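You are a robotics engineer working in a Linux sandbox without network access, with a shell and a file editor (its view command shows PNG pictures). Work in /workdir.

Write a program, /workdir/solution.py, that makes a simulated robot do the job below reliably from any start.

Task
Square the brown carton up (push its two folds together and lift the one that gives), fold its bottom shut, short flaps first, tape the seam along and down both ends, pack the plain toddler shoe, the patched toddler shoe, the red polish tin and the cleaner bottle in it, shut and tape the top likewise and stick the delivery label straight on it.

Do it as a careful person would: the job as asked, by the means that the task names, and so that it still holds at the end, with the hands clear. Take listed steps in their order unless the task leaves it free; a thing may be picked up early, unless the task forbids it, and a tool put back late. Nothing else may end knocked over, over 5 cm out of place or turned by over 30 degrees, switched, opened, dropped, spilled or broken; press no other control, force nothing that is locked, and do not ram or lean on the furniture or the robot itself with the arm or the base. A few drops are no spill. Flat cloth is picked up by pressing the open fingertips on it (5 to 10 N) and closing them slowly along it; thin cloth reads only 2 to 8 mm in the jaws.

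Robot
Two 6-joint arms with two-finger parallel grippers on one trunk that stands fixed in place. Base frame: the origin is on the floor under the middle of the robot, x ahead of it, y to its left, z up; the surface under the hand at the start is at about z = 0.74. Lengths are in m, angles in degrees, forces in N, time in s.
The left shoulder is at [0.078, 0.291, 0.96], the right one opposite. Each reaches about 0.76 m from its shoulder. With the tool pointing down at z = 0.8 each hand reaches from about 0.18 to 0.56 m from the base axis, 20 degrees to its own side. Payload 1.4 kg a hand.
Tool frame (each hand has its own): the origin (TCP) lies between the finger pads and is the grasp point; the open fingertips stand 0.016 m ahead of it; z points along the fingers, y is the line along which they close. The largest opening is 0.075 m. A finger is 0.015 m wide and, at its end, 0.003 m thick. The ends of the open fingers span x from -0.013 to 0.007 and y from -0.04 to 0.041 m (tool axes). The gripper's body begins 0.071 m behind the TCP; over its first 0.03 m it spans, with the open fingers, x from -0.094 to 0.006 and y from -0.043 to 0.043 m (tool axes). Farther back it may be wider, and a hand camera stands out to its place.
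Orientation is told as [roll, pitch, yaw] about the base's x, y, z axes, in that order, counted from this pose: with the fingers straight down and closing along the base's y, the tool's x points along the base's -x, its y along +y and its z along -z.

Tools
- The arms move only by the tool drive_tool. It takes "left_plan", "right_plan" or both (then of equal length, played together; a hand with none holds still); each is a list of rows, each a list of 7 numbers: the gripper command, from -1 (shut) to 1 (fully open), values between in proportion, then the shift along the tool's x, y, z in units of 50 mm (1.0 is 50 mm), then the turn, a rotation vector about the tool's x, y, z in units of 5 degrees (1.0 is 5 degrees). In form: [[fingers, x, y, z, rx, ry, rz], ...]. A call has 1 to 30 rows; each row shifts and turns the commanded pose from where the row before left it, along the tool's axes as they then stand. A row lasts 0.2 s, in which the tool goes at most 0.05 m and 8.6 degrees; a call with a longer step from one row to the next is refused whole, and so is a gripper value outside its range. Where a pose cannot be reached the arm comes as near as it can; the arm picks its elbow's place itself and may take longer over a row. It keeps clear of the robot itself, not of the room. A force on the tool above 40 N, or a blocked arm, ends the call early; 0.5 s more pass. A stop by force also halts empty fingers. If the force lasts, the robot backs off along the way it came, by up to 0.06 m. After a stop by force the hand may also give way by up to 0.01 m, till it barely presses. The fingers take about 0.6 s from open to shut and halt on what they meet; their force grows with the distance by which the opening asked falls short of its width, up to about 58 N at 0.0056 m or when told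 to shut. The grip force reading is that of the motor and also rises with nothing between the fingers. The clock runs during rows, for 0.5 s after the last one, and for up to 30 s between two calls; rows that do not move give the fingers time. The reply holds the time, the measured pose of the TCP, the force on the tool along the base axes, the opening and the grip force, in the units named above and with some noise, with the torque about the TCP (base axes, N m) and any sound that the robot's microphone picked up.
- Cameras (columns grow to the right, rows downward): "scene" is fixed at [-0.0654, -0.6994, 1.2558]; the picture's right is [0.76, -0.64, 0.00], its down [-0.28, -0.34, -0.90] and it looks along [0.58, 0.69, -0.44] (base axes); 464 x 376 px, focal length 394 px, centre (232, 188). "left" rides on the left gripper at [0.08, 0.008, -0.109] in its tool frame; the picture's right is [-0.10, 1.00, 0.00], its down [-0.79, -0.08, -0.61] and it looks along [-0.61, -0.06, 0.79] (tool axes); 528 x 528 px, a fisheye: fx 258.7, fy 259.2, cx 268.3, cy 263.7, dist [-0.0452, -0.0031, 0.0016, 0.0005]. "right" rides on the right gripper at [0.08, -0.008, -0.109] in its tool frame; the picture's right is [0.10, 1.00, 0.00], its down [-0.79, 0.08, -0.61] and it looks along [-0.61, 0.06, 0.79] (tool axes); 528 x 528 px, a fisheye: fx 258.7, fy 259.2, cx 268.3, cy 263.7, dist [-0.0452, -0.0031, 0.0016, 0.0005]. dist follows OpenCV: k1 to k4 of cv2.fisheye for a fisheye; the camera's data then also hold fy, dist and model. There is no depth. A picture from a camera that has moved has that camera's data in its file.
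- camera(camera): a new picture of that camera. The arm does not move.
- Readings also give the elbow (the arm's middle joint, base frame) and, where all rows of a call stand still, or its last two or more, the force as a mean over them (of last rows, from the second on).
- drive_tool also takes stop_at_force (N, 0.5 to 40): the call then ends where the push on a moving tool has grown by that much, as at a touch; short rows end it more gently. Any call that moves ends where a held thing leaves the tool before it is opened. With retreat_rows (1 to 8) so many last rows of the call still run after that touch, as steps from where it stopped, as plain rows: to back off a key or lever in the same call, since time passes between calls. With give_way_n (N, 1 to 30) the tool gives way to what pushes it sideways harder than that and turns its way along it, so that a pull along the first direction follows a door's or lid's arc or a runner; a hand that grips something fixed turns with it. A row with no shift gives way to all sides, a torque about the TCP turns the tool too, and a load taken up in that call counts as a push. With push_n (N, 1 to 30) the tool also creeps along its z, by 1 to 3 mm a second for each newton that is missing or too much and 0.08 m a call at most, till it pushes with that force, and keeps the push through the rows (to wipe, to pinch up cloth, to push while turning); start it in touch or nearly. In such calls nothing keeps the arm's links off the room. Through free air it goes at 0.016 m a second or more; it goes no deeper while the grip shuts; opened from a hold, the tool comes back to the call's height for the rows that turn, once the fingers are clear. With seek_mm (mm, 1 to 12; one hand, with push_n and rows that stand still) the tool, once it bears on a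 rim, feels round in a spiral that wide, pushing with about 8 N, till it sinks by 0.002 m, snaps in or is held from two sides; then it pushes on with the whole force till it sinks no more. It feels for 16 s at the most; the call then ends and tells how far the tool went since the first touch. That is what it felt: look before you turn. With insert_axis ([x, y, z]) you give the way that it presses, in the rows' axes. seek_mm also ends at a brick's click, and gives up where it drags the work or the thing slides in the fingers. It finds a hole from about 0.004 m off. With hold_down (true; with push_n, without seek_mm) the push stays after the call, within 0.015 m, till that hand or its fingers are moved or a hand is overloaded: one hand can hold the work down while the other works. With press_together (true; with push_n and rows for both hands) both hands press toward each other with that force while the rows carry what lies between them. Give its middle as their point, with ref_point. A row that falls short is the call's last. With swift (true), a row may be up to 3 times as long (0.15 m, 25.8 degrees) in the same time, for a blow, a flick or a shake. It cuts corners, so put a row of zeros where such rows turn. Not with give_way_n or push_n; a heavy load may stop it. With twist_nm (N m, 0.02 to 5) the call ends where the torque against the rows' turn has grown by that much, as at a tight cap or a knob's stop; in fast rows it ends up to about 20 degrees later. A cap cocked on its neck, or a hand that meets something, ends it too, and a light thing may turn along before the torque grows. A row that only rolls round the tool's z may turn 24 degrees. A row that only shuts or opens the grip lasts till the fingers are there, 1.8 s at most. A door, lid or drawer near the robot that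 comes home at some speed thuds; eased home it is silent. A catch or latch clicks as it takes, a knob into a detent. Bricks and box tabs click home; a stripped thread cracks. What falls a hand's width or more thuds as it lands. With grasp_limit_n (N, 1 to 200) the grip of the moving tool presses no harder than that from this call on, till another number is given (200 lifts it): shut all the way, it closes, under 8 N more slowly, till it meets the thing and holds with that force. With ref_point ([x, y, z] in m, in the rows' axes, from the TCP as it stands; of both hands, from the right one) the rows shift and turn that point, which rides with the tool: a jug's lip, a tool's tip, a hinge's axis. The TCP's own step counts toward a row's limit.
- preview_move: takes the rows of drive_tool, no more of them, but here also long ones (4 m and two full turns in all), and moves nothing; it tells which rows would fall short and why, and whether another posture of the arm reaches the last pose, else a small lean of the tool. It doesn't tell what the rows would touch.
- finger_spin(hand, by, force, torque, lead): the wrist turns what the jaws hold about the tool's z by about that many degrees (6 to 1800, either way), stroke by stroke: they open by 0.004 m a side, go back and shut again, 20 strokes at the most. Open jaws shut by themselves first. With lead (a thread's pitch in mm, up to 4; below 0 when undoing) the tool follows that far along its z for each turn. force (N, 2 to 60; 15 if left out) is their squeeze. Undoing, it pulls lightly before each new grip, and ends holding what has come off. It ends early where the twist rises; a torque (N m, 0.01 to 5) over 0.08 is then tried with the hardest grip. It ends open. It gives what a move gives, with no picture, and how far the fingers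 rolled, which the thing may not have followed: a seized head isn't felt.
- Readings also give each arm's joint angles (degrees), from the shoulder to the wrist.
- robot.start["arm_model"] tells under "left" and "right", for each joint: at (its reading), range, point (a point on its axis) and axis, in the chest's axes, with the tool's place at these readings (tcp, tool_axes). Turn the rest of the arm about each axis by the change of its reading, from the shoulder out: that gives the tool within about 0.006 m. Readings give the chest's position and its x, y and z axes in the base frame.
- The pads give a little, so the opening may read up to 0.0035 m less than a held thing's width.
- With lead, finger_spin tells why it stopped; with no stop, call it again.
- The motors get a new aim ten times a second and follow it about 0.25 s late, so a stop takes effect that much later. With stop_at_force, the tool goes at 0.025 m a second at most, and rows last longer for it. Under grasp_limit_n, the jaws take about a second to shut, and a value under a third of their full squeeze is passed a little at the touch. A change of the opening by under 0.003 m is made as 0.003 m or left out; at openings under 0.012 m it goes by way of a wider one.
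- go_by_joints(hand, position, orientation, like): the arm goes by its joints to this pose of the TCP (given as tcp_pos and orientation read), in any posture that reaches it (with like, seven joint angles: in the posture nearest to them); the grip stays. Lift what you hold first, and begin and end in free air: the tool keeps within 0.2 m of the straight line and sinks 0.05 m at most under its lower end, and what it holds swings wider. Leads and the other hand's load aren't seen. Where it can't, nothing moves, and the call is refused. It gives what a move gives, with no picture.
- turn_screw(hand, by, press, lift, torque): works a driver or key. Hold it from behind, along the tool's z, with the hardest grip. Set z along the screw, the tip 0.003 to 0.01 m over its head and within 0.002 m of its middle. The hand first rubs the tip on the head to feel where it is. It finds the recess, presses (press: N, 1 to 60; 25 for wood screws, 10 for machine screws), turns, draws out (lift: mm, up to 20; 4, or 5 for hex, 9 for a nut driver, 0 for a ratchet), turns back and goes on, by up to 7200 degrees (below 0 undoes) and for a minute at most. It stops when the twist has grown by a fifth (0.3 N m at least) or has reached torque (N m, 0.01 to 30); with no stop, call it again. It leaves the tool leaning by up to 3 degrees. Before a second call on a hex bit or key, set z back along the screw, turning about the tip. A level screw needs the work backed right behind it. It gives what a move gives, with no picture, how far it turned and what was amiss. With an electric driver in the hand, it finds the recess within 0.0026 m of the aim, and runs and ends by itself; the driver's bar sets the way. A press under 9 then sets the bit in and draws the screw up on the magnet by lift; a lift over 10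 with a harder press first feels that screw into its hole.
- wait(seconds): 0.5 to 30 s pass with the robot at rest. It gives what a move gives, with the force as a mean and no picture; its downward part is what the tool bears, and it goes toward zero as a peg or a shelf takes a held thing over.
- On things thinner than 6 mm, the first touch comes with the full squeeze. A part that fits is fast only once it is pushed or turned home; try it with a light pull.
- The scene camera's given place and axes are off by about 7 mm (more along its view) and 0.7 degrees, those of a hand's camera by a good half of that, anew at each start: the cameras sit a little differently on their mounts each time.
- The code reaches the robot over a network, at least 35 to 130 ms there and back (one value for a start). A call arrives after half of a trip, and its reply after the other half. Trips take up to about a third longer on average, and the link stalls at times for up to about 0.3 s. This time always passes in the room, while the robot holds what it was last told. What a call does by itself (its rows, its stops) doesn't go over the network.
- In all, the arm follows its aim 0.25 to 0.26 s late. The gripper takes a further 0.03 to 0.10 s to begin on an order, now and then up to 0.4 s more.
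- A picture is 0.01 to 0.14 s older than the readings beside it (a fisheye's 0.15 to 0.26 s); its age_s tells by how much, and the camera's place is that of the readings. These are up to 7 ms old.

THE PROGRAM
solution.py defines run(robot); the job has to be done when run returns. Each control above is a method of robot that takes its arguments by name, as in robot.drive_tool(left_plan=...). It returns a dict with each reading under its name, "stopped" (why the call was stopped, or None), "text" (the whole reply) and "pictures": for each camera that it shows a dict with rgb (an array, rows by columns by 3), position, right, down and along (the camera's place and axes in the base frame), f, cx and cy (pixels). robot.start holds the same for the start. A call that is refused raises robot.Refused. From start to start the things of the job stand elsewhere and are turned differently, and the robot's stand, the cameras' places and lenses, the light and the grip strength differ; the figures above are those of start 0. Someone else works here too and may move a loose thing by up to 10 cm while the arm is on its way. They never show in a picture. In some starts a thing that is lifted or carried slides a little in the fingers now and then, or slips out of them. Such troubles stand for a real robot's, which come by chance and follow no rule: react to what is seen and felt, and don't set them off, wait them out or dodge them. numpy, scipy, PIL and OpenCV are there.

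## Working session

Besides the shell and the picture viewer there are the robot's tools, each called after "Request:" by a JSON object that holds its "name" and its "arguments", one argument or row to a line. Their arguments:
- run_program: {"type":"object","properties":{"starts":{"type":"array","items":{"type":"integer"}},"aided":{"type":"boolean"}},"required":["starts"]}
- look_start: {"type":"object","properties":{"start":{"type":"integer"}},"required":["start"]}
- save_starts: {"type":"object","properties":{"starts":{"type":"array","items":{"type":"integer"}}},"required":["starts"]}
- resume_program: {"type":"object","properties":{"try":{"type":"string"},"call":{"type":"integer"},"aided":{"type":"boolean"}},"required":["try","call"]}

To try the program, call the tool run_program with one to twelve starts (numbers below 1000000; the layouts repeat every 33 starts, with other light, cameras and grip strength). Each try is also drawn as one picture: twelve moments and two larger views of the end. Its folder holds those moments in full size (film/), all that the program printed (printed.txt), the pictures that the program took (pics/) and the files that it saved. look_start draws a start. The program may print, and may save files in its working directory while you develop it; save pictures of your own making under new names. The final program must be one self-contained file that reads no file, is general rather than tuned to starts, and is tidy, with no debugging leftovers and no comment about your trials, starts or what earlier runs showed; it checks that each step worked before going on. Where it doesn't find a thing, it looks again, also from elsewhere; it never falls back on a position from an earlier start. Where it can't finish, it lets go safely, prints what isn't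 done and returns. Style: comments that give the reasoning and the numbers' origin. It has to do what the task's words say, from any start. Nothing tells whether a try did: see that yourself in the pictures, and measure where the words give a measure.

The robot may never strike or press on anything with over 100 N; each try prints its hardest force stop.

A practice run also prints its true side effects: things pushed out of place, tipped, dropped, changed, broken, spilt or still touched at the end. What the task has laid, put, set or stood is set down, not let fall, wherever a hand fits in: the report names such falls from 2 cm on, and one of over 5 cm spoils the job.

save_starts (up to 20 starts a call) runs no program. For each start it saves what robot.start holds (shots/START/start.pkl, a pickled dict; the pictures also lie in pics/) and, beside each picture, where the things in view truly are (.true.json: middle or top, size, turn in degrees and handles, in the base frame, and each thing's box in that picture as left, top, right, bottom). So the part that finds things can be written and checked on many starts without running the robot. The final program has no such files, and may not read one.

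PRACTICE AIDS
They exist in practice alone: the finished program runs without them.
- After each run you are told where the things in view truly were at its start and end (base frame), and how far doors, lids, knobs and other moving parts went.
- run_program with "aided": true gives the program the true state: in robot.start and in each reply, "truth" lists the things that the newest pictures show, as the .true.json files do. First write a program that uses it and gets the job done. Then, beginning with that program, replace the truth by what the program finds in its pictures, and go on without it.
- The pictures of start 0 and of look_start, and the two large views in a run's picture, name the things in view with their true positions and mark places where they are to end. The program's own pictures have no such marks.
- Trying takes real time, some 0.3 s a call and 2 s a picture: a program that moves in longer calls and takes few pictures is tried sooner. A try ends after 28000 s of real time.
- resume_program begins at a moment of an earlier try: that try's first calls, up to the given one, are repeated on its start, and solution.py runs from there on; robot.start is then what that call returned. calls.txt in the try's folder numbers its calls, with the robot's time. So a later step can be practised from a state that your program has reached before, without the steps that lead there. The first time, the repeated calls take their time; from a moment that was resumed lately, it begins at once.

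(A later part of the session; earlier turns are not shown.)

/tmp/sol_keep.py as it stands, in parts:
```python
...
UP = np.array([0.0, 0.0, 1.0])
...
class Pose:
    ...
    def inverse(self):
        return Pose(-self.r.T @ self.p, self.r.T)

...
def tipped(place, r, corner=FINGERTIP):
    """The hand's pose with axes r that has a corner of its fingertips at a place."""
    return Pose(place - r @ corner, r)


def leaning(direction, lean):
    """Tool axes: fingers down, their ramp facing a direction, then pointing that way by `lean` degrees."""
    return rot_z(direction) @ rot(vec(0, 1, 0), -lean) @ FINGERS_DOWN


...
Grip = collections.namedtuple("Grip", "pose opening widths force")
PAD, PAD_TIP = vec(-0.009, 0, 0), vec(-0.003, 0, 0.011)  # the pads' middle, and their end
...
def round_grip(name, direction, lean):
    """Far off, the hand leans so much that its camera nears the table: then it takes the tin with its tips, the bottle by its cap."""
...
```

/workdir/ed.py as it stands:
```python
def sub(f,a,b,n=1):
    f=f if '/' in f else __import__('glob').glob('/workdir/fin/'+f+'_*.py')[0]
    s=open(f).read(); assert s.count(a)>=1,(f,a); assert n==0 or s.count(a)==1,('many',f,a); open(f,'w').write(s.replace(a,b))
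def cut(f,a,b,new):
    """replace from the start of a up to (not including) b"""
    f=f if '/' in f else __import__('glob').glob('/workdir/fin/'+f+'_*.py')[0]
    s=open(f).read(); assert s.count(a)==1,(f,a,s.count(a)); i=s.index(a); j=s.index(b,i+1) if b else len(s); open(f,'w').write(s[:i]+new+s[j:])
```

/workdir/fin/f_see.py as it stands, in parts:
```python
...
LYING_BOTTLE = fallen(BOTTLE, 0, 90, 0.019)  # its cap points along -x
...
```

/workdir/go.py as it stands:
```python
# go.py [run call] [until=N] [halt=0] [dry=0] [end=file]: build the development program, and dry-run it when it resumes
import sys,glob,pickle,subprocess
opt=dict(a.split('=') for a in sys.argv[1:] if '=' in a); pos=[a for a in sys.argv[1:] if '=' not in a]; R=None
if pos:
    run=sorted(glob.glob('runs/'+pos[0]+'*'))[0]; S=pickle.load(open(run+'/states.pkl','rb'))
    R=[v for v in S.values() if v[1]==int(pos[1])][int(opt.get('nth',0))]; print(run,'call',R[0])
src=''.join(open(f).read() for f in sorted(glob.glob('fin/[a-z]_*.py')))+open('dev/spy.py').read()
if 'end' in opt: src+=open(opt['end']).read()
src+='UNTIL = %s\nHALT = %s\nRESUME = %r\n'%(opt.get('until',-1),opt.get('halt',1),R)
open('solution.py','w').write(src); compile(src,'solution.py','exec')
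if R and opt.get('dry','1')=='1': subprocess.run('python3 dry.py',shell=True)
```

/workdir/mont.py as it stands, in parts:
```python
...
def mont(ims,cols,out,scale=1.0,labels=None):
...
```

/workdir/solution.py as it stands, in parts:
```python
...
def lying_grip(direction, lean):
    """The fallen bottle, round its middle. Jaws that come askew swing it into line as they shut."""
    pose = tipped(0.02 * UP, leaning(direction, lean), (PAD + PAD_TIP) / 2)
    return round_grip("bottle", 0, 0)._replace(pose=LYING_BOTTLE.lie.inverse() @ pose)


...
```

View /workdir/runs/127_start112/film.png

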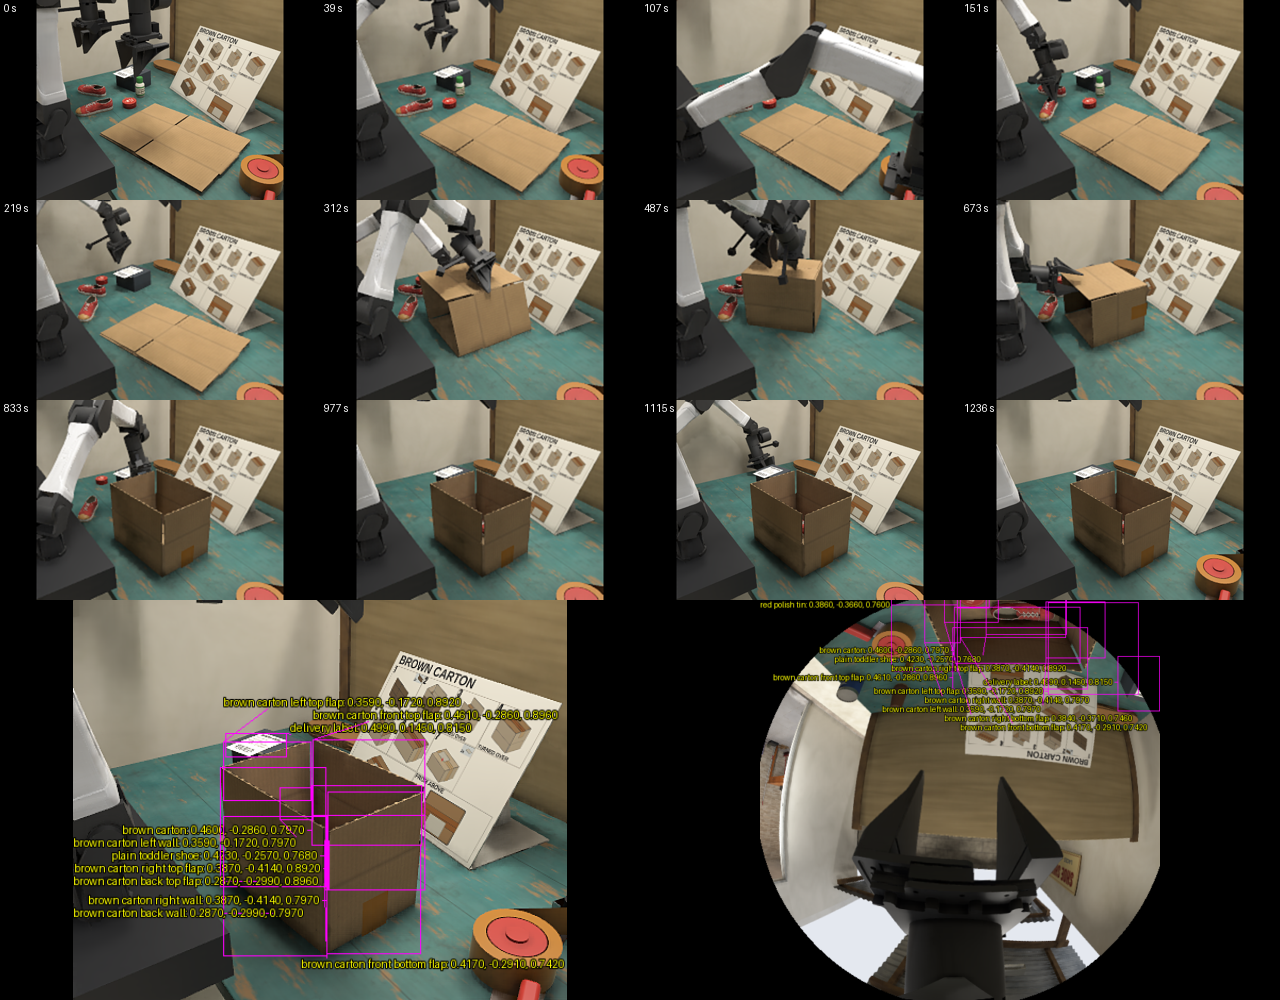

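```bash
cd /workdir && ls runs/127_start112/pics | head -40; sed -n 150,175p fin/f_see.py; cat mont.py
```

```text
623_right.json
623_right.png
627_left.json
627_left.png
628_scene.json
628_scene.png
629_left.json
629_left.png
630_right.json
630_right.png
637_right.json
637_right.png
640_right.json
640_right.png
644_left.json
644_left.png
649_left.json
649_left.png
652_scene.json
652_scene.png
653_left.json
653_left.png
654_right.json
654_right.png
661_right.json
661_right.png
664_right.json
664_right.png
668_left.json
668_left.png
669_scene.json
669_scene.png
670_left.json
670_left.png
671_right.json
671_right.png
678_right.json
678_right.png
681_right.json
681_right.png
FLAT = Thing([([cuboid((-0.206, 0.206), (-0.1405, 0.1405), (0, 0.008))], counts(brown=1, teal=-1))],
             ("brown", (0, 0, 0.005), 0.25), (-120, -90, -60), 0.6, [((0, 0, 0.007), (0.207, 0.141, 0.007))])
THINGS = {"gun": GUN, "carton": FLAT, "label": LABEL, "plain shoe": SHOE, "patched shoe": SHOE, "tin": TIN, "bottle": BOTTLE}
GOODS = ("plain shoe", "patched shoe", "tin", "bottle")


def fallen(thing, roll, pitch, height):
    """The thing rolled and pitched about the point 29 mm over its origin, which comes to lie at a height."""
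    lie = Pose(height * UP, rot(vec(0, 1, 0), -pitch) @ rot(vec(1, 0, 0), roll)) @ Pose(-0.029 * UP)
    return thing._replace(turns=range(0, 360, 30), lie=lie)


def only(colour):
    return counts(**{"teal": -1, "red": -1, "brown": -1, "grey": -1, colour: 1})


# How things may lie after a fall. The gun: on its plate, the other way up, or on either edge.
GUN_PARTS = [([HANDLE], only("red")), ([HUB], only("red")), ([HUB - 0.052 * UP], only("red")), (ROLLS[:1], only("brown")),
             (ROLLS[1:], counts(dark=1, teal=-2)), ([PLATE], only("grey"))]
ANY_GUN = GUN._replace(looks=[([HANDLE, PLATE, *ROLLS], only("brown")), *GUN_PARTS], spot=("red", (0, 0, 0.029), 0.04), sure=0.5, hiding=True)
LYING_BOTTLE = fallen(BOTTLE, 0, 90, 0.019)  # its cap points along -x
FALLEN = {"gun": [fallen(ANY_GUN, *lie) for lie in ((0, 0, 0.029), (180, 4, 0.021), (90, 7, 0.018), (-90, 21, 0.032))],
          "bottle": [BOTTLE, LYING_BOTTLE]}


def placed_looks(looks, pose):
import cv2,numpy as np,sys
def mont(ims,cols,out,scale=1.0,labels=None):
    ims=[cv2.resize(i,None,fx=scale,fy=scale,interpolation=cv2.INTER_AREA if scale<1 else cv2.INTER_CUBIC) for i in ims]
    h=max(i.shape[0] for i in ims); w=max(i.shape[1] for i in ims)
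    rows=(len(ims)+cols-1)//cols
    M=np.zeros((rows*h,cols*w,3),np.uint8)
    for k,i in enumerate(ims):
        r,c=divmod(k,cols); M[r*h:r*h+i.shape[0],c*w:c*w+i.shape[1]]=i
        if labels: cv2.putText(M,str(labels[k]),(c*w+4,r*h+16),0,0.55,(0,255,255),2)
    cv2.imwrite(out,M)
```

```bash
cd /workdir && python3 -c "
from mont import *
n=['644_left','649_left','653_left','668_left']
mont([cv2.imread('runs/127_start112/pics/%s.png'%k) for k in n],2,'v/m1.png',1.3,n)"; sed -n 128,149p fin/f_see.py
```

```text
                          (-0.055, 0.017, 0.039), (-0.068, 0.006, 0.042)])], counts(red=1, teal=-1)),
              # The opening, which is not red, tells the heel from the toe.
              ([mirrored([(-0.06, 0.005, 0.039), (-0.048, 0.012, 0.037), (-0.025, 0.012, 0.035)])], counts(red=-2))],
             ("red", (0, 0, 0.025), 0.06), range(0, 360, 45), 0.36, [((0, 0, 0.021), (0.072, 0.028, 0.021))])
TIN = Thing([([drum(0, 0, 0.029, (0, 0.024))], counts(red=2, teal=-1)), ([drum(0, 0, 0.04, (0, 0.024))], counts(red=-1))],
            ("red", (0, 0, 0.02), 0.05), (0,), 0.5, [((0, 0, 0.012), (0.029, 0.029, 0.012))])
BOTTLE = Thing([([drum(0, 0, 0.019, (0, 0.058))], counts(white=0.3, green=0.3, teal=-0.6)),
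                ([drum(0, 0, 0.012, (0.072, 0.089))], counts(green=2, teal=-1))],
               ("green", (0, 0, 0.082), 0.025), (0,), 0.3, [((0, 0, 0.0445), (0.019, 0.019, 0.0445))])
# The label lies on its feeder with its free end (-x) toward the robot.
FEEDER_TOP = 0.075
LABEL = Thing([([cuboid((-0.057, 0.057), (-0.038, 0.038), (FEEDER_TOP,))], counts(paper=1.6, dark=-0.7)),
               ([cuboid((-0.07, 0.072), (-0.053, 0.053), (FEEDER_TOP,))], counts(paper=-0.6))],
              ("white", (0.027, 0, FEEDER_TOP), 0.09), (-40, 0, 40), 0.4, [((0.027, 0, 0.037), (0.06, 0.06, 0.037))])
# The tape gun lies on its steel plate; its frame is under the handle, with x toward the nose.
ROLL = vec(0.125, 0.026, 0.029)
HANDLE, HUB = cuboid((-0.0595, 0.07), (-0.011, 0.011), (0.012, 0.046)), drum(*ROLL[:2], 0.038, (0.056,))
ROLLS = [drum(*ROLL[:2], 0.055, (0.006, 0.054)), drum(0.235, -0.035, 0.0125, (0.004, 0.054))]
PLATE = np.array([(0.05, -0.019, 0), (0.05, 0.036, 0), (0.155, 0.036, 0), (0.232, -0.03, 0), (0.23, -0.042, 0)])
GUN = Thing([([HANDLE, HUB], counts(red=1, teal=-1)), (ROLLS, counts(teal=-1))], ("red", (0.125, 0.026, 0.05), 0.06), range(-60, 121, 30), 0.55,
            [((0.005, 0, 0.029), (0.065, 0.012, 0.018)), (ROLL, (0.05, 0.055, 0.029)), ((0.21, -0.025, 0.029), (0.038, 0.023, 0.029))])
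# The flat carton, with x along its walls to the robot's right. Its bottom flaps face the robot.
```

View /workdir/v/m1.png

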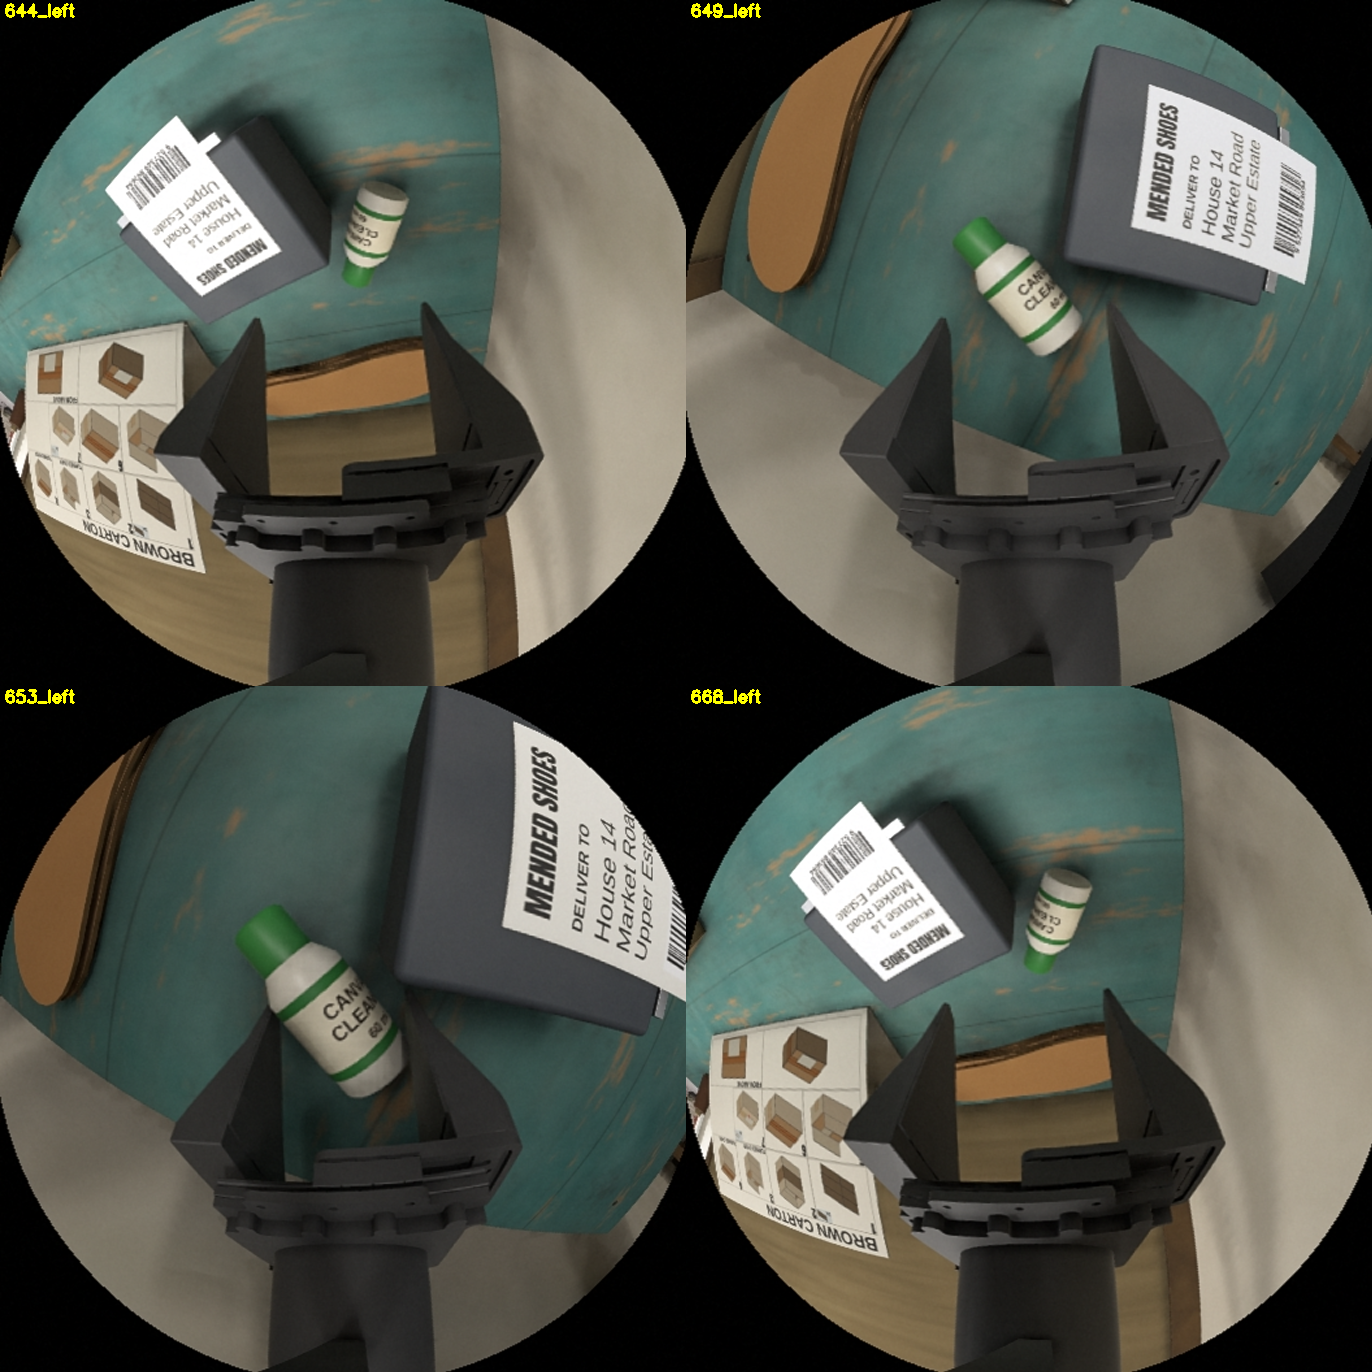

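```bash
cd /workdir && cat > /tmp/e.py <<'E'
exec(open('/workdir/ed.py').read())
sub('h','''    """The fallen bottle, round its middle. Jaws that come askew swing it into line as they shut."""
    pose = tipped(0.02 * UP, leaning(direction, lean), (PAD + PAD_TIP) / 2)
    return round_grip("bottle", 0, 0)._replace(pose=LYING_BOTTLE.lie.inverse() @ pose)
''','''    """The fallen bottle, round its middle. Jaws that come 35 degrees askew hold it so, and read about 60 mm."""
    pose = tipped(0.02 * UP, leaning(direction, lean), (PAD + PAD_TIP) / 2)
    return Grip(LYING_BOTTLE.lie.inverse() @ pose, 0.075, (0.03, 0.066), 20)
''')
E
python3 /tmp/e.py && python3 go.py 126_start112 17 halt=0 until=19 dry=0
```

```text
runs/126_start112 call 569
```

Request:
{"name": "resume_program", "arguments": {
  "try": "126_start112",
  "call": 569
}}

```text
start 112: the program ran to its end; ended at 1224 s after 125 calls; force stops 0; side effects: none; picture: runs/128_start112/film.png
truly, at the start (base frame, m): brown carton middle [0.405, -0.21, 0.742], turned -74.0 degrees; plain toddler shoe middle [0.334, 0.185, 0.761], turned 31.0 degrees; brown carton inside top [0.357, -0.224, 0.828], turned -74.0 degrees; patched toddler shoe middle [0.286, 0.026, 0.761], turned 81.0 degrees; red polish tin middle [0.417, -0.013, 0.752], turned -92.0 degrees; cleaner bottle middle [0.495, 0.037, 0.784], turned -173.0 degrees; delivery label middle [0.499, 0.145, 0.815], turned -74.0 degrees; brown carton left bottom flap middle [0.304, -0.202, 0.749], turned to 0.0 degrees (shut 90.0, open 0.0); brown carton front bottom flap middle [0.31, -0.237, 0.742], turned to 0.0 degrees (shut 90.0, open 0.0); brown carton left wall middle [0.396, -0.176, 0.749], turned to 2.0 degrees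 (shut 90.0, open 0.0); brown carton back bottom flap middle [0.355, -0.4, 0.752], turned to 0.0 degrees (shut 90.0, open 0.0); brown carton back wall middle [0.451, -0.374, 0.752], turned to 178.0 degrees (shut 90.0, open 0.0); brown carton right bottom flap middle [0.369, -0.433, 0.745], turned to -0.0 degrees (shut 90.0, open 0.0); brown carton left top flap middle [0.487, -0.151, 0.749], turned to 0.0 degrees (shut 90.0, open 0.0); brown carton front top flap middle [0.5, -0.184, 0.742], turned to 0.0 degrees (shut 90.0, open 0.0); brown carton right wall middle [0.46, -0.408, 0.745], turned to 2.0 degrees (shut 90.0, open 0.0)
truly, at the end (base frame, m): brown carton middle [0.489, -0.058, 0.797], turned -49.0 degrees; plain toddler shoe middle [0.442, -0.055, 0.768], turned 40.0 degrees; brown carton inside top [0.423, -0.115, 0.748], turned -49.0 degrees; red polish tin middle [0.472, -0.166, 0.76], turned 99.0 degrees; cleaner bottle middle [0.423, -0.112, 0.788], turned 142.0 degrees; delivery label middle [0.499, 0.145, 0.815], turned -74.0 degrees; brown carton back top flap middle [0.353, -0.167, 0.896], turned to -0.1 degrees (shut 90.0, open 0.0); brown carton right top flap middle [0.5, -0.205, 0.892], turned to -0.0 degrees (shut 90.0, open 0.0); brown carton back wall middle [0.353, -0.167, 0.797], turned to 87.9 degrees (shut 90.0, open 0.0); brown carton right wall middle [0.5, -0.205, 0.797], turned to 92.1 degrees (shut 90.0, open 0.0); brown carton front top flap middle [0.489, -0.058, 0.896], turned to -1.0 degrees (shut 90.0, open 0.0); brown carton left top flap middle [0.341, -0.02, 0.892], turned to 0.0 degrees (shut 90.0, open 0.0); brown carton right bottom flap middle [0.473, -0.171, 0.746], turned to 90.0 degrees (shut 90.0, open 0.0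); brown carton left wall middle [0.341, -0.02, 0.797], turned to 92.1 degrees (shut 90.0, open 0.0); carton leaflet middle [0.721, -0.189, 0.873], turned -95.0 degrees
truly, parts that move: brown carton left bottom flap turns from 90 (shut) to 0 (open) degrees: 0 at the start, 0 to 90 on the way, 90 at the end; brown carton front bottom flap turns from 90 (shut) to 0 (open) degrees: 0 at the start, 0 to 90.1 on the way, 90.1 at the end; brown carton left wall turns from 90 (shut) to 0 (open) degrees: 2 at the start, 2 to 92.1 on the way, 92.1 at the end; brown carton back bottom flap turns from 90 (shut) to 0 (open) degrees: 0 at the start, 0 to 90.3 on the way, 90.2 at the end; brown carton back wall turns from 90 (shut) to 0 (open) degrees: 178 at the start, 87.9 to 178 on the way, 87.9 at the end; brown carton right bottom flap turns from 90 (shut) to 0 (open) degrees: -0 at the start, -0 to 90 on the way, 90 at the end; brown carton left top flap turns from 90 (shut) to 0 (open) degrees: 0 at the start, 0 to 0 on the way, 0 at the end; brown carton front top flap turns from 90 (shut) to 0 (open) degrees: 0 at the start, -1 to 0 on the way, -1 at the end
Trying to pack the bottle: no way is found to carry the bottle
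```

```bash
cd /workdir && rm -rf fin_128 && cp -r fin fin_128 && cat final.py && python3 final.py && python3 unused.py solution.py; wc solution.py
```

```text
# final.py: builds the tidy solution.py from fin/ (development lines taken out)
import glob,re,ast,sys
lines=''.join(open(f).read() for f in sorted(glob.glob('/workdir/fin/[a-z]_*.py'))).split('\n')
src='\n'.join(l for l in lines if not l.rstrip().endswith('# dev') and not re.match(r'\s*log\(',l))
compile(src,'solution.py','exec')
for w in ('log(','watch(','keep(','peek(','compare(','true_box','tips(','SPY','truth'):
    for l in src.split('\n'):
        if re.search(r'(?<![\w.])'+re.escape(w),l): print('LEFT OVER',l)
open(sys.argv[1] if len(sys.argv)>1 else '/workdir/solution.py','w').write(src); print(len(src.split('\n')),'lines')
LEFT OVER     """log(red / green) and log(blue / green) of each pixel: they hardly change with light and shade."""
2339 lines
unused top ['run']
attrs never read set()
longest line 161
  2338  16026 121610 solution.py
```

Request:
{"name": "run_program", "arguments": {
  "starts": [200]
}}

```text
start 200: the program ran to its end; ended at 3816 s after 1296 calls; force stops 0; side effects: none; picture: runs/129_start200/film.png
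truly, at the start (base frame, m): brown carton middle [0.434, -0.004, 0.742], turned -95.0 degrees; plain toddler shoe middle [0.325, 0.277, 0.761], turned -1.0 degrees; brown carton inside top [0.385, 0.001, 0.828], turned -95.0 degrees; patched toddler shoe middle [0.461, 0.176, 0.761], turned 80.0 degrees; red polish tin middle [0.455, 0.342, 0.752], turned -77.0 degrees; cleaner bottle middle [0.639, 0.179, 0.784], turned -138.0 degrees; delivery label middle [0.572, 0.301, 0.815], turned -76.0 degrees; brown carton back bottom flap middle [0.32, -0.164, 0.752], turned to 0.0 degrees (shut 90.0, open 0.0); brown carton front bottom flap middle [0.336, 0.005, 0.742], turned to 0.0 degrees (shut 90.0, open 0.0); brown carton left bottom flap middle [0.343, 0.04, 0.749], turned to 0.0 degrees (shut 90.0, open 0.0); brown carton right bottom flap middle [0.32, -0.199, 0.745], turned to -0.0 degrees (shut 90.0, open 0.0); brown carton back wall middle [0.418, -0.173, 0.752], turned to 178.0 degrees (shut 90.0, open 0.0); brown carton left wall middle [0.438, 0.031, 0.749], turned to 2.0 degrees (shut 90.0, open 0.0); brown carton right wall middle [0.415, -0.208, 0.745], turned to 2.0 degrees (shut 90.0, open 0.0); label feeder middle [0.597, 0.307, 0.777], turned -76.0 degrees; brown carton back top flap middle [0.517, -0.183, 0.752], turned to 0.0 degrees (shut 90.0, open 0.0)
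truly, at the end (base frame, m): brown carton middle [0.612, -0.069, 0.797], turned -93.0 degrees; delivery label middle [0.572, 0.301, 0.815], turned -76.0 degrees; brown carton right top flap middle [0.523, -0.139, 0.848], turned to 92.2 degrees (shut 90.0, open 0.0); brown carton back top flap middle [0.474, -0.055, 0.879], turned to 53.4 degrees (shut 90.0, open 0.0); brown carton right wall middle [0.518, -0.182, 0.797], turned to 92.1 degrees (shut 90.0, open 0.0)
truly, parts that move: brown carton back bottom flap turns from 90 (shut) to 0 (open) degrees: 0 at the start, -10 to 90.3 on the way, 90 at the end; brown carton front bottom flap turns from 90 (shut) to 0 (open) degrees: 0 at the start, -2.1 to 90.3 on the way, 90 at the end; brown carton left bottom flap turns from 90 (shut) to 0 (open) degrees: 0 at the start, 0 to 158.6 on the way, 89.7 at the end; brown carton right bottom flap turns from 90 (shut) to 0 (open) degrees: -0 at the start, -0 to 147.1 on the way, 89.7 at the end; brown carton back wall turns from 90 (shut) to 0 (open) degrees: 178 at the start, 45 to 178 on the way, 87.9 at the end; brown carton left wall turns from 90 (shut) to 0 (open) degrees: 2 at the start, 2 to 135 on the way, 92.1 at the end; brown carton right wall turns from 90 (shut) to 0 (open) degrees: 2 at the start, 2 to 135 on the way, 92.1 at the end; brown carton back top flap turns from 90 (shut) to 0 (open) degrees: 0 at the start, -9.6 to 90.3 on the way, 53.4 at the end
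Trying to tape the top: a move was stopped: stopped in row 26 (right hand): the held thing left the tool; the commanded pose is now the measured one
Trying to have the tape gun ready again: the gun is not to be seen
Trying to have the tape gun ready again: the gun is not to be seen
Trying to have the tape gun ready again: the gun is not to be seen
Trying to have the tape gun ready again: the gun is not to be seen
Trying to have the tape gun ready again: the gun is not to be seen
Trying to have the tape gun ready again: no way is found to draw the gun near
Not done: have the tape gun ready again; fold the long top flaps; tape the top; put the tape gun down; stick the label on; see that the label lies straight
Trying to put the tape gun back: the gun is not to be seen
Trying to put the tape gun back: the gun is not to be seen
Trying to put the tape gun back: the gun is not to be seen
Trying to put the tape gun back: the gun is not to be seen
Trying to put the tape gun back: the gun is not to be seen
Trying to put the tape gun back: the gun is not to be seen
Not done: put the tape gun back
```

View /workdir/runs/129_start200/film.png

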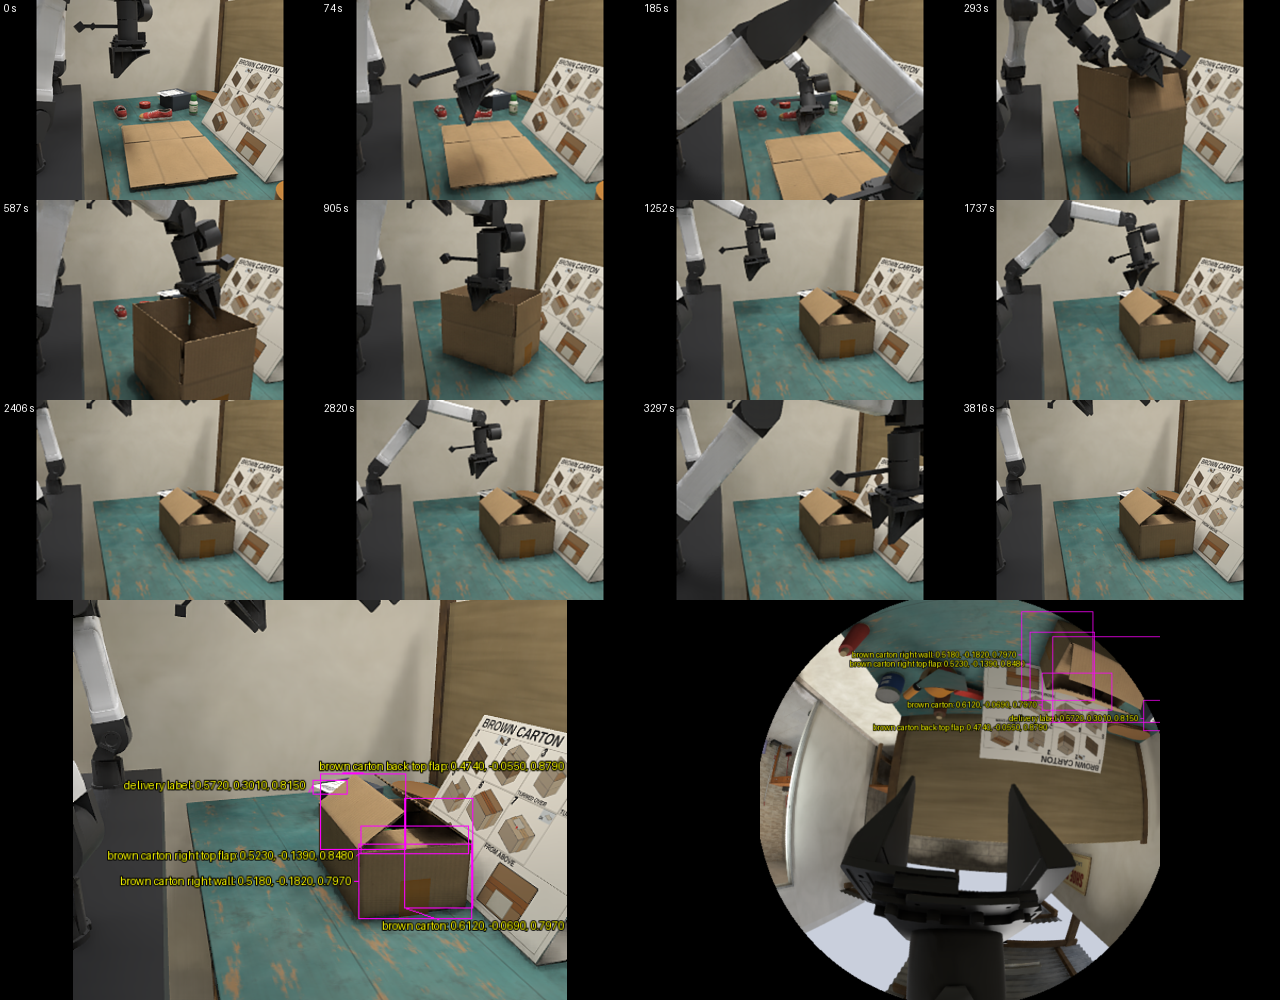

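```bash
cd /workdir; ls runs/129_start200; grep -n -i "left the tool" runs/129_start200/calls.txt | cut -c1-250; sed -n 1,3p runs/129_start200/calls.txt | cut -c1-250; cat fin/j_seal.py
```

```text
calls.txt
film
film.png
pics
printed.txt
solution.py
1 1.1 s wait
2 1.1 s camera
3 2.2 s wait


def on_flap(hinge, inward, r, angle, radius, gap, corner, push):
    """The hand with axes r and a fingertip's corner on the outer face of a flap that is folded in by an angle."""
    c, s = cs(angle)
    out = UP * s - inward * c
    return tipped(hinge + radius * (UP * c + inward * s) + (0.004 + gap) * out, r, corner).pressing(-push * out)


def flap_angle(rig, hand, corner, hinge, inward):
    """The angle of the flap under the fingertip."""
    arm = rig.pose(hand).at(corner) - hinge
    return math.degrees(math.atan2(arm @ inward, arm[2])) + 3


def spread_long(scene):
    """Bends both long flaps out by 12 degrees, of which a few stay: leaning in by 3, one bars the short flaps."""
    rig, carton = scene.rig, scene.carton
    box = carton.frame()

    def finger(h, how, out, up=0.0, push=0.0):
        tip = vec(0, -SIDE[h] * (SHORT - 0.003 + out), carton.height() - 0.016 + up)
        return (box @ tipped(tip, rot(vec(1, 0, 0), how[0]) @ leaning(180, how[1]))).pressing(-push * SIDE[h] * box.r[:, 1])

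    how = {h: best(itertools.product((0, -12), (0, 15, 30, 45, 55)),
                   lambda k: margin(h, finger(h, k, -0.025, 0.035), finger(h, k, 0.02)) / 6, "reach the long flaps") for h in HANDS}
    rig.fingers(left=0, right=0)
    rig.approach(**{h: finger(h, how[h], -0.025, 0.035) for h in HANDS})
    rig.settle(*HANDS)
    rig.move(speed=0.03, rest=5, **{h: [finger(h, how[h], -0.025), finger(h, how[h], 0), finger(h, how[h], 0.02, 0, 2)] for h in HANDS})
    watch("spread")  # dev
    rig.move(speed=0.05, **{h: [finger(h, how[h], -0.02), finger(h, how[h], -0.025, 0.035)] for h in HANDS})
    rig.park("left")
    scene.locate_carton("right")


def fold_short(scene, spot):
    """Both short flaps at once, so that the pushes cancel. They spring back by 60 degrees, so they are taken to 150."""
    shift(scene, spot, slack=0.04)  # farther off, the left hand would have to twist against the near long flap
    if scene.jammed or scene.carton.lower == SHUT:  # standing the carton up has left a flap leaning in
        spread_long(scene)
    rig, carton, scene.jammed = scene.rig, scene.carton, False
    box = carton.frame()
    inward = {h: -SIDE[h] * box.r[:, 0] for h in HANDS}
    hinge = {h: box.at((LONG * SIDE[h], -0.008, carton.below + WALL - 0.004)) for h in HANDS}

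    def finger(h, skew, angle, push=0.0):
        # The ramp of the fingers bears down on the flap's edge: a level push would shear the carton flat.
        lean = np.interp(angle, (0, 15, 30, 60, 90, 120, 135, 150, 165), (12, 14, 18, 27, 30, 27, 23, 17, 8))
        ahead = np.interp(angle, (30, 60, 90, 150), (40, 33, 24, 18))
        along = -(UP * cs(ahead)[0] + box.r[:, 1] * cs(ahead)[1]) * cs(lean)[0] + inward[h] * cs(lean)[1]
        corner = RAMP_END + (EDGE_END - RAMP_END) * np.interp(angle, (100, 125), (0, 1))
        return on_flap(hinge[h], inward[h], tool_axes(along, -inward[h]) @ rot_z(skew), angle, np.interp(angle, (90, 120), (0.064, 0.058)),
                       np.interp(angle, (0, 15, 30), (0.01, 0.006, 0)), corner, push)

    def fold(*steps, speed=0.03):
        rig.move(speed=speed, rest=2, **{h: [finger(h, skew[h], *step) for step in steps] for h in HANDS})
        angles = [flap_angle(rig, h, EDGE_END, hinge[h], inward[h]) for h in HANDS]
        watch(np.round(angles))  # dev
        return np.mean(angles)

    skew = {h: best((0, 10, 20, 30, -10), lambda k: 0.3 + margin(h, *(finger(h, k, a) for a in (0, 60, 90, 150))) / 16, "reach the short flaps")
            for h in HANDS}
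    rig.fingers(left=0, right=0)
    rig.approach(**{h: finger(h, skew[h], 0).shifted(-0.03 * inward[h] + 0.01 * UP) for h in HANDS})
    rig.settle(*HANDS)
    for steps in (((0, 0), (15, 0), (30, 1)), ((45, 2),), ((60, 3),), ((75, 3), (90, 3)), ((105, 3), (120, 3)), ((135, 3), (145, 3))):
        aim, reached = steps[-1][0], fold(*steps)
        if reached < aim - 20:
            scene.jammed = True
            rig.move(speed=0.05, **{h: finger(h, skew[h], min(reached, 90)).shifted(0.02 * UP - 0.02 * inward[h]) for h in HANDS})
            raise Trouble("the short flaps jam")
    while reached < 147.5 and aim < 160:
        aim += np.clip(149 - reached, 2, 6)
        reached = fold((aim, 3))
    rig.wait(15)  # the creases creep, which is worth another 10 degrees
    fold(*((angle,) for angle in (135, 120, 105, 90, 70)), speed=0.06)
    rig.move(speed=0.06, **{h: finger(h, skew[h], 45).shifted(0.065 * UP - 0.05 * inward[h]) for h in HANDS})
    scene.set_carton(Carton(carton.place, False, carton.lower, HALF_SHUT))
    rig.park("left")
    scene.locate_carton("right")
    if reached < 140:
        raise Trouble("the short flaps have not gone in")


def holding(box, top, up=0.0, push=0.0):
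    """The open left hand across the seam, a finger on each long flap."""
    return (box @ tipped(vec(0.015, 0, top + up), leaning(180, 48), EDGE_END)).pressing(-push * UP)


def holds_flaps(scene):
    return scene.hold is not None and np.linalg.norm(scene.rig.goal["left"].p - holding(scene.hold, scene.carton.height()).p) < 0.025


def fold_long(scene):
    """Folds both long flaps down and leaves the left hand holding them, for they would spring back by 45 degrees.

    The two pushes lie in one line and the right hand is open, with two points on its flap: else the carton spins.
    """
    if holds_flaps(scene):
        return
    rig, carton, scene.hold = scene.rig, scene.carton, None
    box, top = carton.frame(), carton.below + WALL + 0.002
    s, f = box.r[:, 0], box.r[:, 1]
    axes = {"left": box.r @ rot(vec(1, 0, 0), 12) @ leaning(180, 56), "right": box.r @ leaning(-90, 46)}
    corner = {"left": EDGE_END, "right": RAMP_END}

    def hinge(h, angle):
        return box.at((np.interp(angle, (60, 90), (0, 0.015 if h == "left" else -0.03)), -SHORT * SIDE[h], top - 0.002))

    def finger(h, angle, push=0.0, gap=0.0):
        return on_flap(hinge(h, angle), f * SIDE[h], axes[h], angle, 0.064, np.interp(angle, (0, 30, 90), (0.004, 0.001, -0.002)) + gap, corner[h], push)

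    log("   long margins", {h: [round(margin(h, finger(h, a))) for a in (0, 45, 90)] for h in HANDS})
    rig.fingers(left=0, right=0.07)
    rig.approach(**{h: finger(h, 0, gap=0.03) for h in HANDS})
    rig.move(speed=0.08, **{h: finger(h, 0, gap=0.012) for h in HANDS})
    rig.settle(*HANDS)
    rig.move(speed=0.03, **{h: [finger(h, 0), finger(h, 4, 2)] for h in HANDS})
    # A fingertip that sinks has less lever, and pushes the carton away: each is led by what it lags behind its path.
    lead = {h: np.zeros(3) for h in HANDS}
    for angle, push, keep_lead in ((10, 4, 1), (16, 6, 1), (22, 6, 1), (28, 6, 1), (35, 6, 1), (43, 6, 1), (52, 6, 0.9), (63, 6, 0.7), (76, 6, 0.5), (90, 7, 0)):
        rig.move(speed=0.03, rest=1, **{h: finger(h, angle, push).shifted(keep_lead * lead[h]) for h in HANDS})
        for h in HANDS:
            lag = finger(h, angle).at(corner[h]) - rig.pose(h).at(corner[h])
            lead[h] = np.clip(keep_lead * lead[h] + 0.9 * lag, -0.025, 0.025)
        angles = [flap_angle(rig, h, corner[h], hinge(h, 90), f * SIDE[h]) for h in HANDS]
        log("   angles", angle, np.round(angles), *(np.round(1000 * lead[h] @ box.r) for h in HANDS), tips(box, **corner))
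    if max(abs(angle - 88) for angle in angles) > 11:
        raise Trouble("the long flaps have not gone down")
    rig.grip["right"] = -1.0
    rig.move(speed=0.04, right=finger("right", 90, 7).shifted(-0.03 * s))
    for share in (0, 0.33, 0.66, 1):  # one left finger stays on its flap while the other crosses the seam
        rig.grip["left"] = 0.062 * share / 0.0375 - 1
        rig.move(speed=0.05, left=holding(box, top, 0.003, 4).shifted(-0.031 * (1 - share) * f))
    rig.move(speed=0.04, rest=2, left=holding(box, top, 0, 16))
    rig.move(speed=0.06, right=finger("right", 90, gap=0.03).shifted(-0.04 * s))
    scene.set_carton(Carton(carton.place, False, carton.lower, SHUT))
    if abs(box.local(scene.locate_carton("right").frame().p)[1]) > 0.02:
        raise Trouble("the carton has slid away under the holding hand")
    scene.hold = box


def check_gun(scene):
    """The gun's weight can pivot it between the pads. The red hub of its roll, right before the camera, tells.

    Returns the grip as it now is: each degree takes the roller 3.4 mm off the seam, and 12 mm off the tape misses it.
    """
    picture = scene.look("right")
    picture.pose = GUN_WORK.pose @ scene.rig.arms["right"].mount
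    view = View(picture, vec(0.09, 0.01, 0.04), 1, scene.on_table)

    def moved(x):
        return Pose(GUN_WORK.pose.p + (x[0], 0, 0), rot(vec(0, 1, 0), x[1])) @ Pose(-GUN_WORK.pose.p)

    def score(x):
        hub, ring = moved(x).at(HUB), moved(x).at(drum(0.125, 0.026, 0.052, (0.056,)))
        return view.score([([hub], counts(red=2, rest=-1)), ([ring], counts(red=-1))]) / max(view.score([([hub], counts(red=1, rest=1))]), 1)

    x = max((climb(score, (0, pivot), (0.004, 4), 4) for pivot in (-15, 0, 15, 30, 45)), key=lambda f: f[1])[0]
    keep("held gun", [picture], None, x)  # dev
    log("   gun in hand", x.round(4), "q%.2f" % score(x))
    x[1] -= np.clip(x[1], 0, 3.5)  # the fit reads up to that much on a gun that lies true
    grip = GUN_WORK._replace(pose=moved(x).inverse() @ GUN_WORK.pose)
    note_held(scene, "right", "gun", grip)
    if abs(x[0]) > 0.012 or abs(x[1]) > 6:
        raise Trouble("the gun has slipped in the fingers")
    return grip


def tape(scene):
    """One stroke of the gun: up the right end, along the seam, down the left end, and a tilt that cuts the tape.

    The tape sticks under 4 N or more, with a rip for each 2 cm; the carton slides at a third of what holds it down.
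    The corners are felt for: there the soft wrist lets the roller swing round the edge.
    """
    rig, box, top = scene.rig, scene.carton.frame(), scene.carton.height() - 0.0005
    grip = take(scene, "right", "gun", lambda at: best([GUN_WORK], lambda g: grip_ease(scene, "right", "gun", at, g), "grip the gun"))
    if not holds_flaps(scene):
        raise Trouble("the left hand has had to let the flaps go")
    s, end, lead = box.r[:, 0], OUTSIDE[0] + ROLLER_RADIUS, 0.0

    def gun(along, up, slope, ahead=0.0, down=0.0):
        """The roller's place from the top's middle, the handle's slope over the way ahead, and the push."""
        nose, back = -(s * cs(slope)[0] + UP * cs(slope)[1]), UP * cs(slope)[0] - s * cs(slope)[1]
        frame = tipped(box.at((along, lead, top + up)), np.column_stack([nose, back, cross(nose, back)]), ROLLER)
        return (frame @ grip.pose).pressing(ahead * s - down * UP)

    def roll(*steps):
        nonlocal lead
        rig.move(speed=0.025, spin=15, rest=1, right=[gun(*step) for step in steps])
        at = box.local((rig.pose("right") @ grip.pose.inverse()).at(ROLLER)) - top * UP
        log("   R", np.round(np.multiply(steps[-1][:2], 1000)).astype(int).tolist(), steps[-1][2:], "->", np.round(1000 * at).astype(int).tolist(), dict(collections.Counter(rig.heard)), true_gun(box) if steps[-1][3:] in ((7,), (1, 9), (1, 8), (-7,)) else "")
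        lead = np.clip(lead - 0.4 * np.clip(at[1], -0.004, 0.004), -0.008, 0.008)  # gently back on to the seam
        return at[0], at[2]

    def rips():
        """The strip's length so far, in rips; a snap ends it."""
        return list(itertools.takewhile(lambda sound: sound != "snap", rig.heard)).count("rip")

    def aside(up, push=0.0):
        """The shut left fingers on the far flap, beside the gun's track: they keep the carton from sliding."""
        return (box @ tipped(vec(0.06, -0.06, top + up), leaning(135, 64) @ rot_z(-30), EDGE_END)).pressing(-push * UP)

    rig.travel("right", gun(-end - 0.035, -0.05, 102), speed=0.15)
    rig.settle("right")
    grip = check_gun(scene)
    rig.move(left=holding(scene.hold, top, 0, 25))
    rig.heard.clear()
    near, up = roll((-end, -0.05, 102), (-end, -0.05, 102, 2.5))
    if max(abs(near + end), abs(roll((near, -0.05, 102, 7))[0] + end)) > 0.016:
        raise Trouble("the carton does not stand firm against the roller")
    roll((near, -0.024, 102, 7, -1))
    if not rips():
        roll((near - 0.03, -0.024, 102))
        raise Trouble("the tape does not stick")
    for rise in np.arange(-0.018, 0.03, 0.005):
        along, lid = roll((near, rise, 102, 5.5, -1))
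        if along > near + 0.018:
            break
    near_leg = rips()
    along, lid = roll((near + 0.02, lid, 100, 0.5, 8), (near + 0.03, lid, 97, 1, 9), (near + 0.045, lid, 92, 1, 9))
    log(true_box(box))
    # The roller keeps the flaps shut now, and the left hand gets out of its way.
    rig.move(speed=0.06, left=[holding(scene.hold, top, 0, 6), holding(scene.hold, top, 0.025)])
    scene.hold = None
    rig.fingers(left=0)
    rig.move(speed=0.06, left=[aside(0.025), aside(0), aside(0, 24)])
    far = near + 2 * end
    along, lid = roll((-0.05, lid, 78, 1, 9), (0.03, lid, 62, 1, 9), (far - 0.045, lid, 48, 1, 8))
    for beyond in np.arange(-0.035, 0.04, 0.005):
        along, up = roll((far + beyond, lid, 45, 1, 7))
        if up < lid - 0.006:
            break
    seam, high = rips() - near_leg, lid - 0.02
    # The flaps end 5 mm short of the wall. A push into that notch would make the roller climb back.
    for _ in range(3):
        high -= 0.006
        if roll((along, high, 37))[1] < lid - 0.02:
            break
    far, up = roll((along, high, 36, -2.5))
    far, up = roll((far, high, 35, -3))
    # This leg is to be 5 cm long, like the first; the roller lags as much at its end as at its start.
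    low = lid - 0.059 - (roll((far, high, 35, -7))[1] - high)
    roll((far, low, 35, -7, 1))
    whole = min(near_leg, rips() - near_leg - seam) >= 2 and seam >= 10
    roll((far, low, 42, -5), (far, low, 54, -5))  # the blade meets the tape at 50 degrees
    roll((far, low, 50), (far + 0.037, low + 0.005, 50))
    log("   tape", near_leg, seam, dict(collections.Counter(rig.heard)), whole, true_box(box))
    rig.move(speed=0.06, left=[aside(0), aside(0.03)])
    rig.park("left")
    if not whole:
        raise Trouble("the strip of tape is not whole")


def label_axes(pitch, skew, side):
    """In the label's frame: jaws above and below it, pointing along it and down by `pitch`, the camera to one side."""
    return rot(vec(0, 1, 0), pitch) @ rot_z(skew) @ tool_axes(vec(1, 0, 0), vec(0, side, 0))


def see_label(scene, frame):
    """How the label lies in the plane of a frame, as seen by the right camera; None where it isn't there."""
    def model(x):
        return placed_looks(LABEL.looks, frame @ Pose((x[0], x[1], -FEEDER_TOP), rot_z(x[2])))

    pictures = []
    for picture in itertools.islice(scene.views("right", frame.p, 0.24, 72), 3):
        pictures.append(picture)
        x, agrees = fit(pictures, model, (0, 0, 0), (0.012, 0.012, 8), scene.on_table)
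        keep("held label", pictures, frame, x)  # dev
        log("   see label", x.round(3), "q%.2f" % agrees)
        if agrees > LABEL.sure:
            return Pose((x[0], x[1], 0), rot_z(x[2]))
    return None


def label_place(scene):
    """Amid the near top flap, as the instruction card shows it."""
    return scene.carton.frame() @ Pose((0, 0.043, scene.carton.height()), rot_z(180))


def stick_label(scene):
    """The left hand draws the label by its free end and lays it on the near flap; the right one presses it on."""
    rig = scene.rig
    end = vec(-0.039, 0, 0)  # the fingertips' place on the label, 18 mm in from its end
    laying = ((-0.036, 0.1, 15), (-0.032, 0.06, 14), (-0.034, 0.04, 14), (-0.038, 0.025, 16), (-0.039, 0.015, 22))

    def drawing(pitch, skew, side):
        pinch = tipped(end + FEEDER_TOP * UP, label_axes(pitch, skew, side))
        return [feeder @ pinch.shifted(vec(x, 0, z)) for x, z in ((-0.033, 0.06), (-0.033, 0), (0, 0), (-0.015, 0.005), (-0.03, 0.03), (-0.04, 0.08))]

    def laid(at, option, steps=laying):
        return [at @ tipped(vec(x, 0, up), label_axes(pitch, *option[1:])) for x, up, pitch in steps]

    def presser(x, y, up=0.0, push=0.0):
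        return (goal @ tipped(vec(x, y, up), leaning(132, 36), EDGE_END)).pressing(-push * UP)

    rig.park("left")
    scene.locate_carton("right")
    rig.park("right")
    feeder = scene.locate("label", "left")
    rig.fingers(left=0.024, right=0)
    for _ in range(4):
        # The label is stiff: jaws that slope by over 30 degrees would lever it against the feeder.
        how = best(itertools.product((22, 30), (0, -10, 10, -20, 20, -30, 30, 45, -45), (1, -1)),
                   lambda k: min(rig.ease("left", drawing(*k), 0.024, "label"), margin("left", *laid(label_place(scene), k)) / 8), "reach the label")
        way = drawing(*how)
        rig.travel("left", way[0])  # from lower down the label is seen too much edge on
        if np.linalg.norm(scene.locate("label", "left", [scene.look("left")]).p - feeder.p) < 0.015:
            break
        feeder = scene.locate("label", "left")
    else:
        raise Trouble("the label's feeder does not stay in one place")
    rig.move(speed=0.06, left=way[1])
    rig.settle("left")
    rig.move(speed=0.04, left=way[2])
    rig.settle("left")
    rig.fingers(rows=6, left=0)
    rig.move(speed=0.04, left=way[3:])
    in_hand = tipped(end, label_axes(-13, *how[1:])).inverse()  # it droops
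    rig.load["left"] = Load(placed(in_hand, block_balls(Pose((0, 0, 0)), (0.057, 0.038, 0.015))))
    rig.travel("left", laid(label_place(scene), how)[0], speed=0.15)
    rig.move(speed=0.05, left=laid(label_place(scene), how)[1])
    rig.settle("left")
    rig.load["left"] = NO_LOAD
    slipped = see_label(scene, rig.pose("left") @ in_hand)
    if slipped is None:
        raise Trouble("the label is not in the fingers")
    goal = label_place(scene)
    rig.move(speed=0.03, rest=2, left=laid(goal @ slipped.inverse(), how)[1:])
    rig.travel("right", presser(0.045, 0, 0.03))
    rig.move(speed=0.04, right=[presser(0.045, 0), presser(0.045, 0, 0, 6), presser(0.02, 0, 0, 6)])
    rig.fingers(left=0.016)
    rig.move(speed=0.04, left=laid(goal @ slipped.inverse(), how, ((-0.07, 0.015, 22), (-0.12, 0.04, 22))))
    rig.move(speed=0.05, right=[presser(0.02, 0), presser(0.02, 0, 0.02)])
    rig.park("left")
    for x, y in itertools.product((0.045, 0.0, -0.025, -0.047), (0, 0.027, -0.027)):  # dabs: a stroke would drag the carton along
        rig.move(speed=0.06, right=[presser(x, y, 0.02), presser(x, y), presser(x, y, 0, 6), presser(x, y), presser(x, y, 0.02)])


def check_label(scene):
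    lies = see_label(scene, label_place(scene))
    log("   label", peek("label", label_place(scene)))
    if lies is None or abs(heading(lies.r[:, 0])) > 8:
        raise Trouble("the label does not lie straight on the carton")
```

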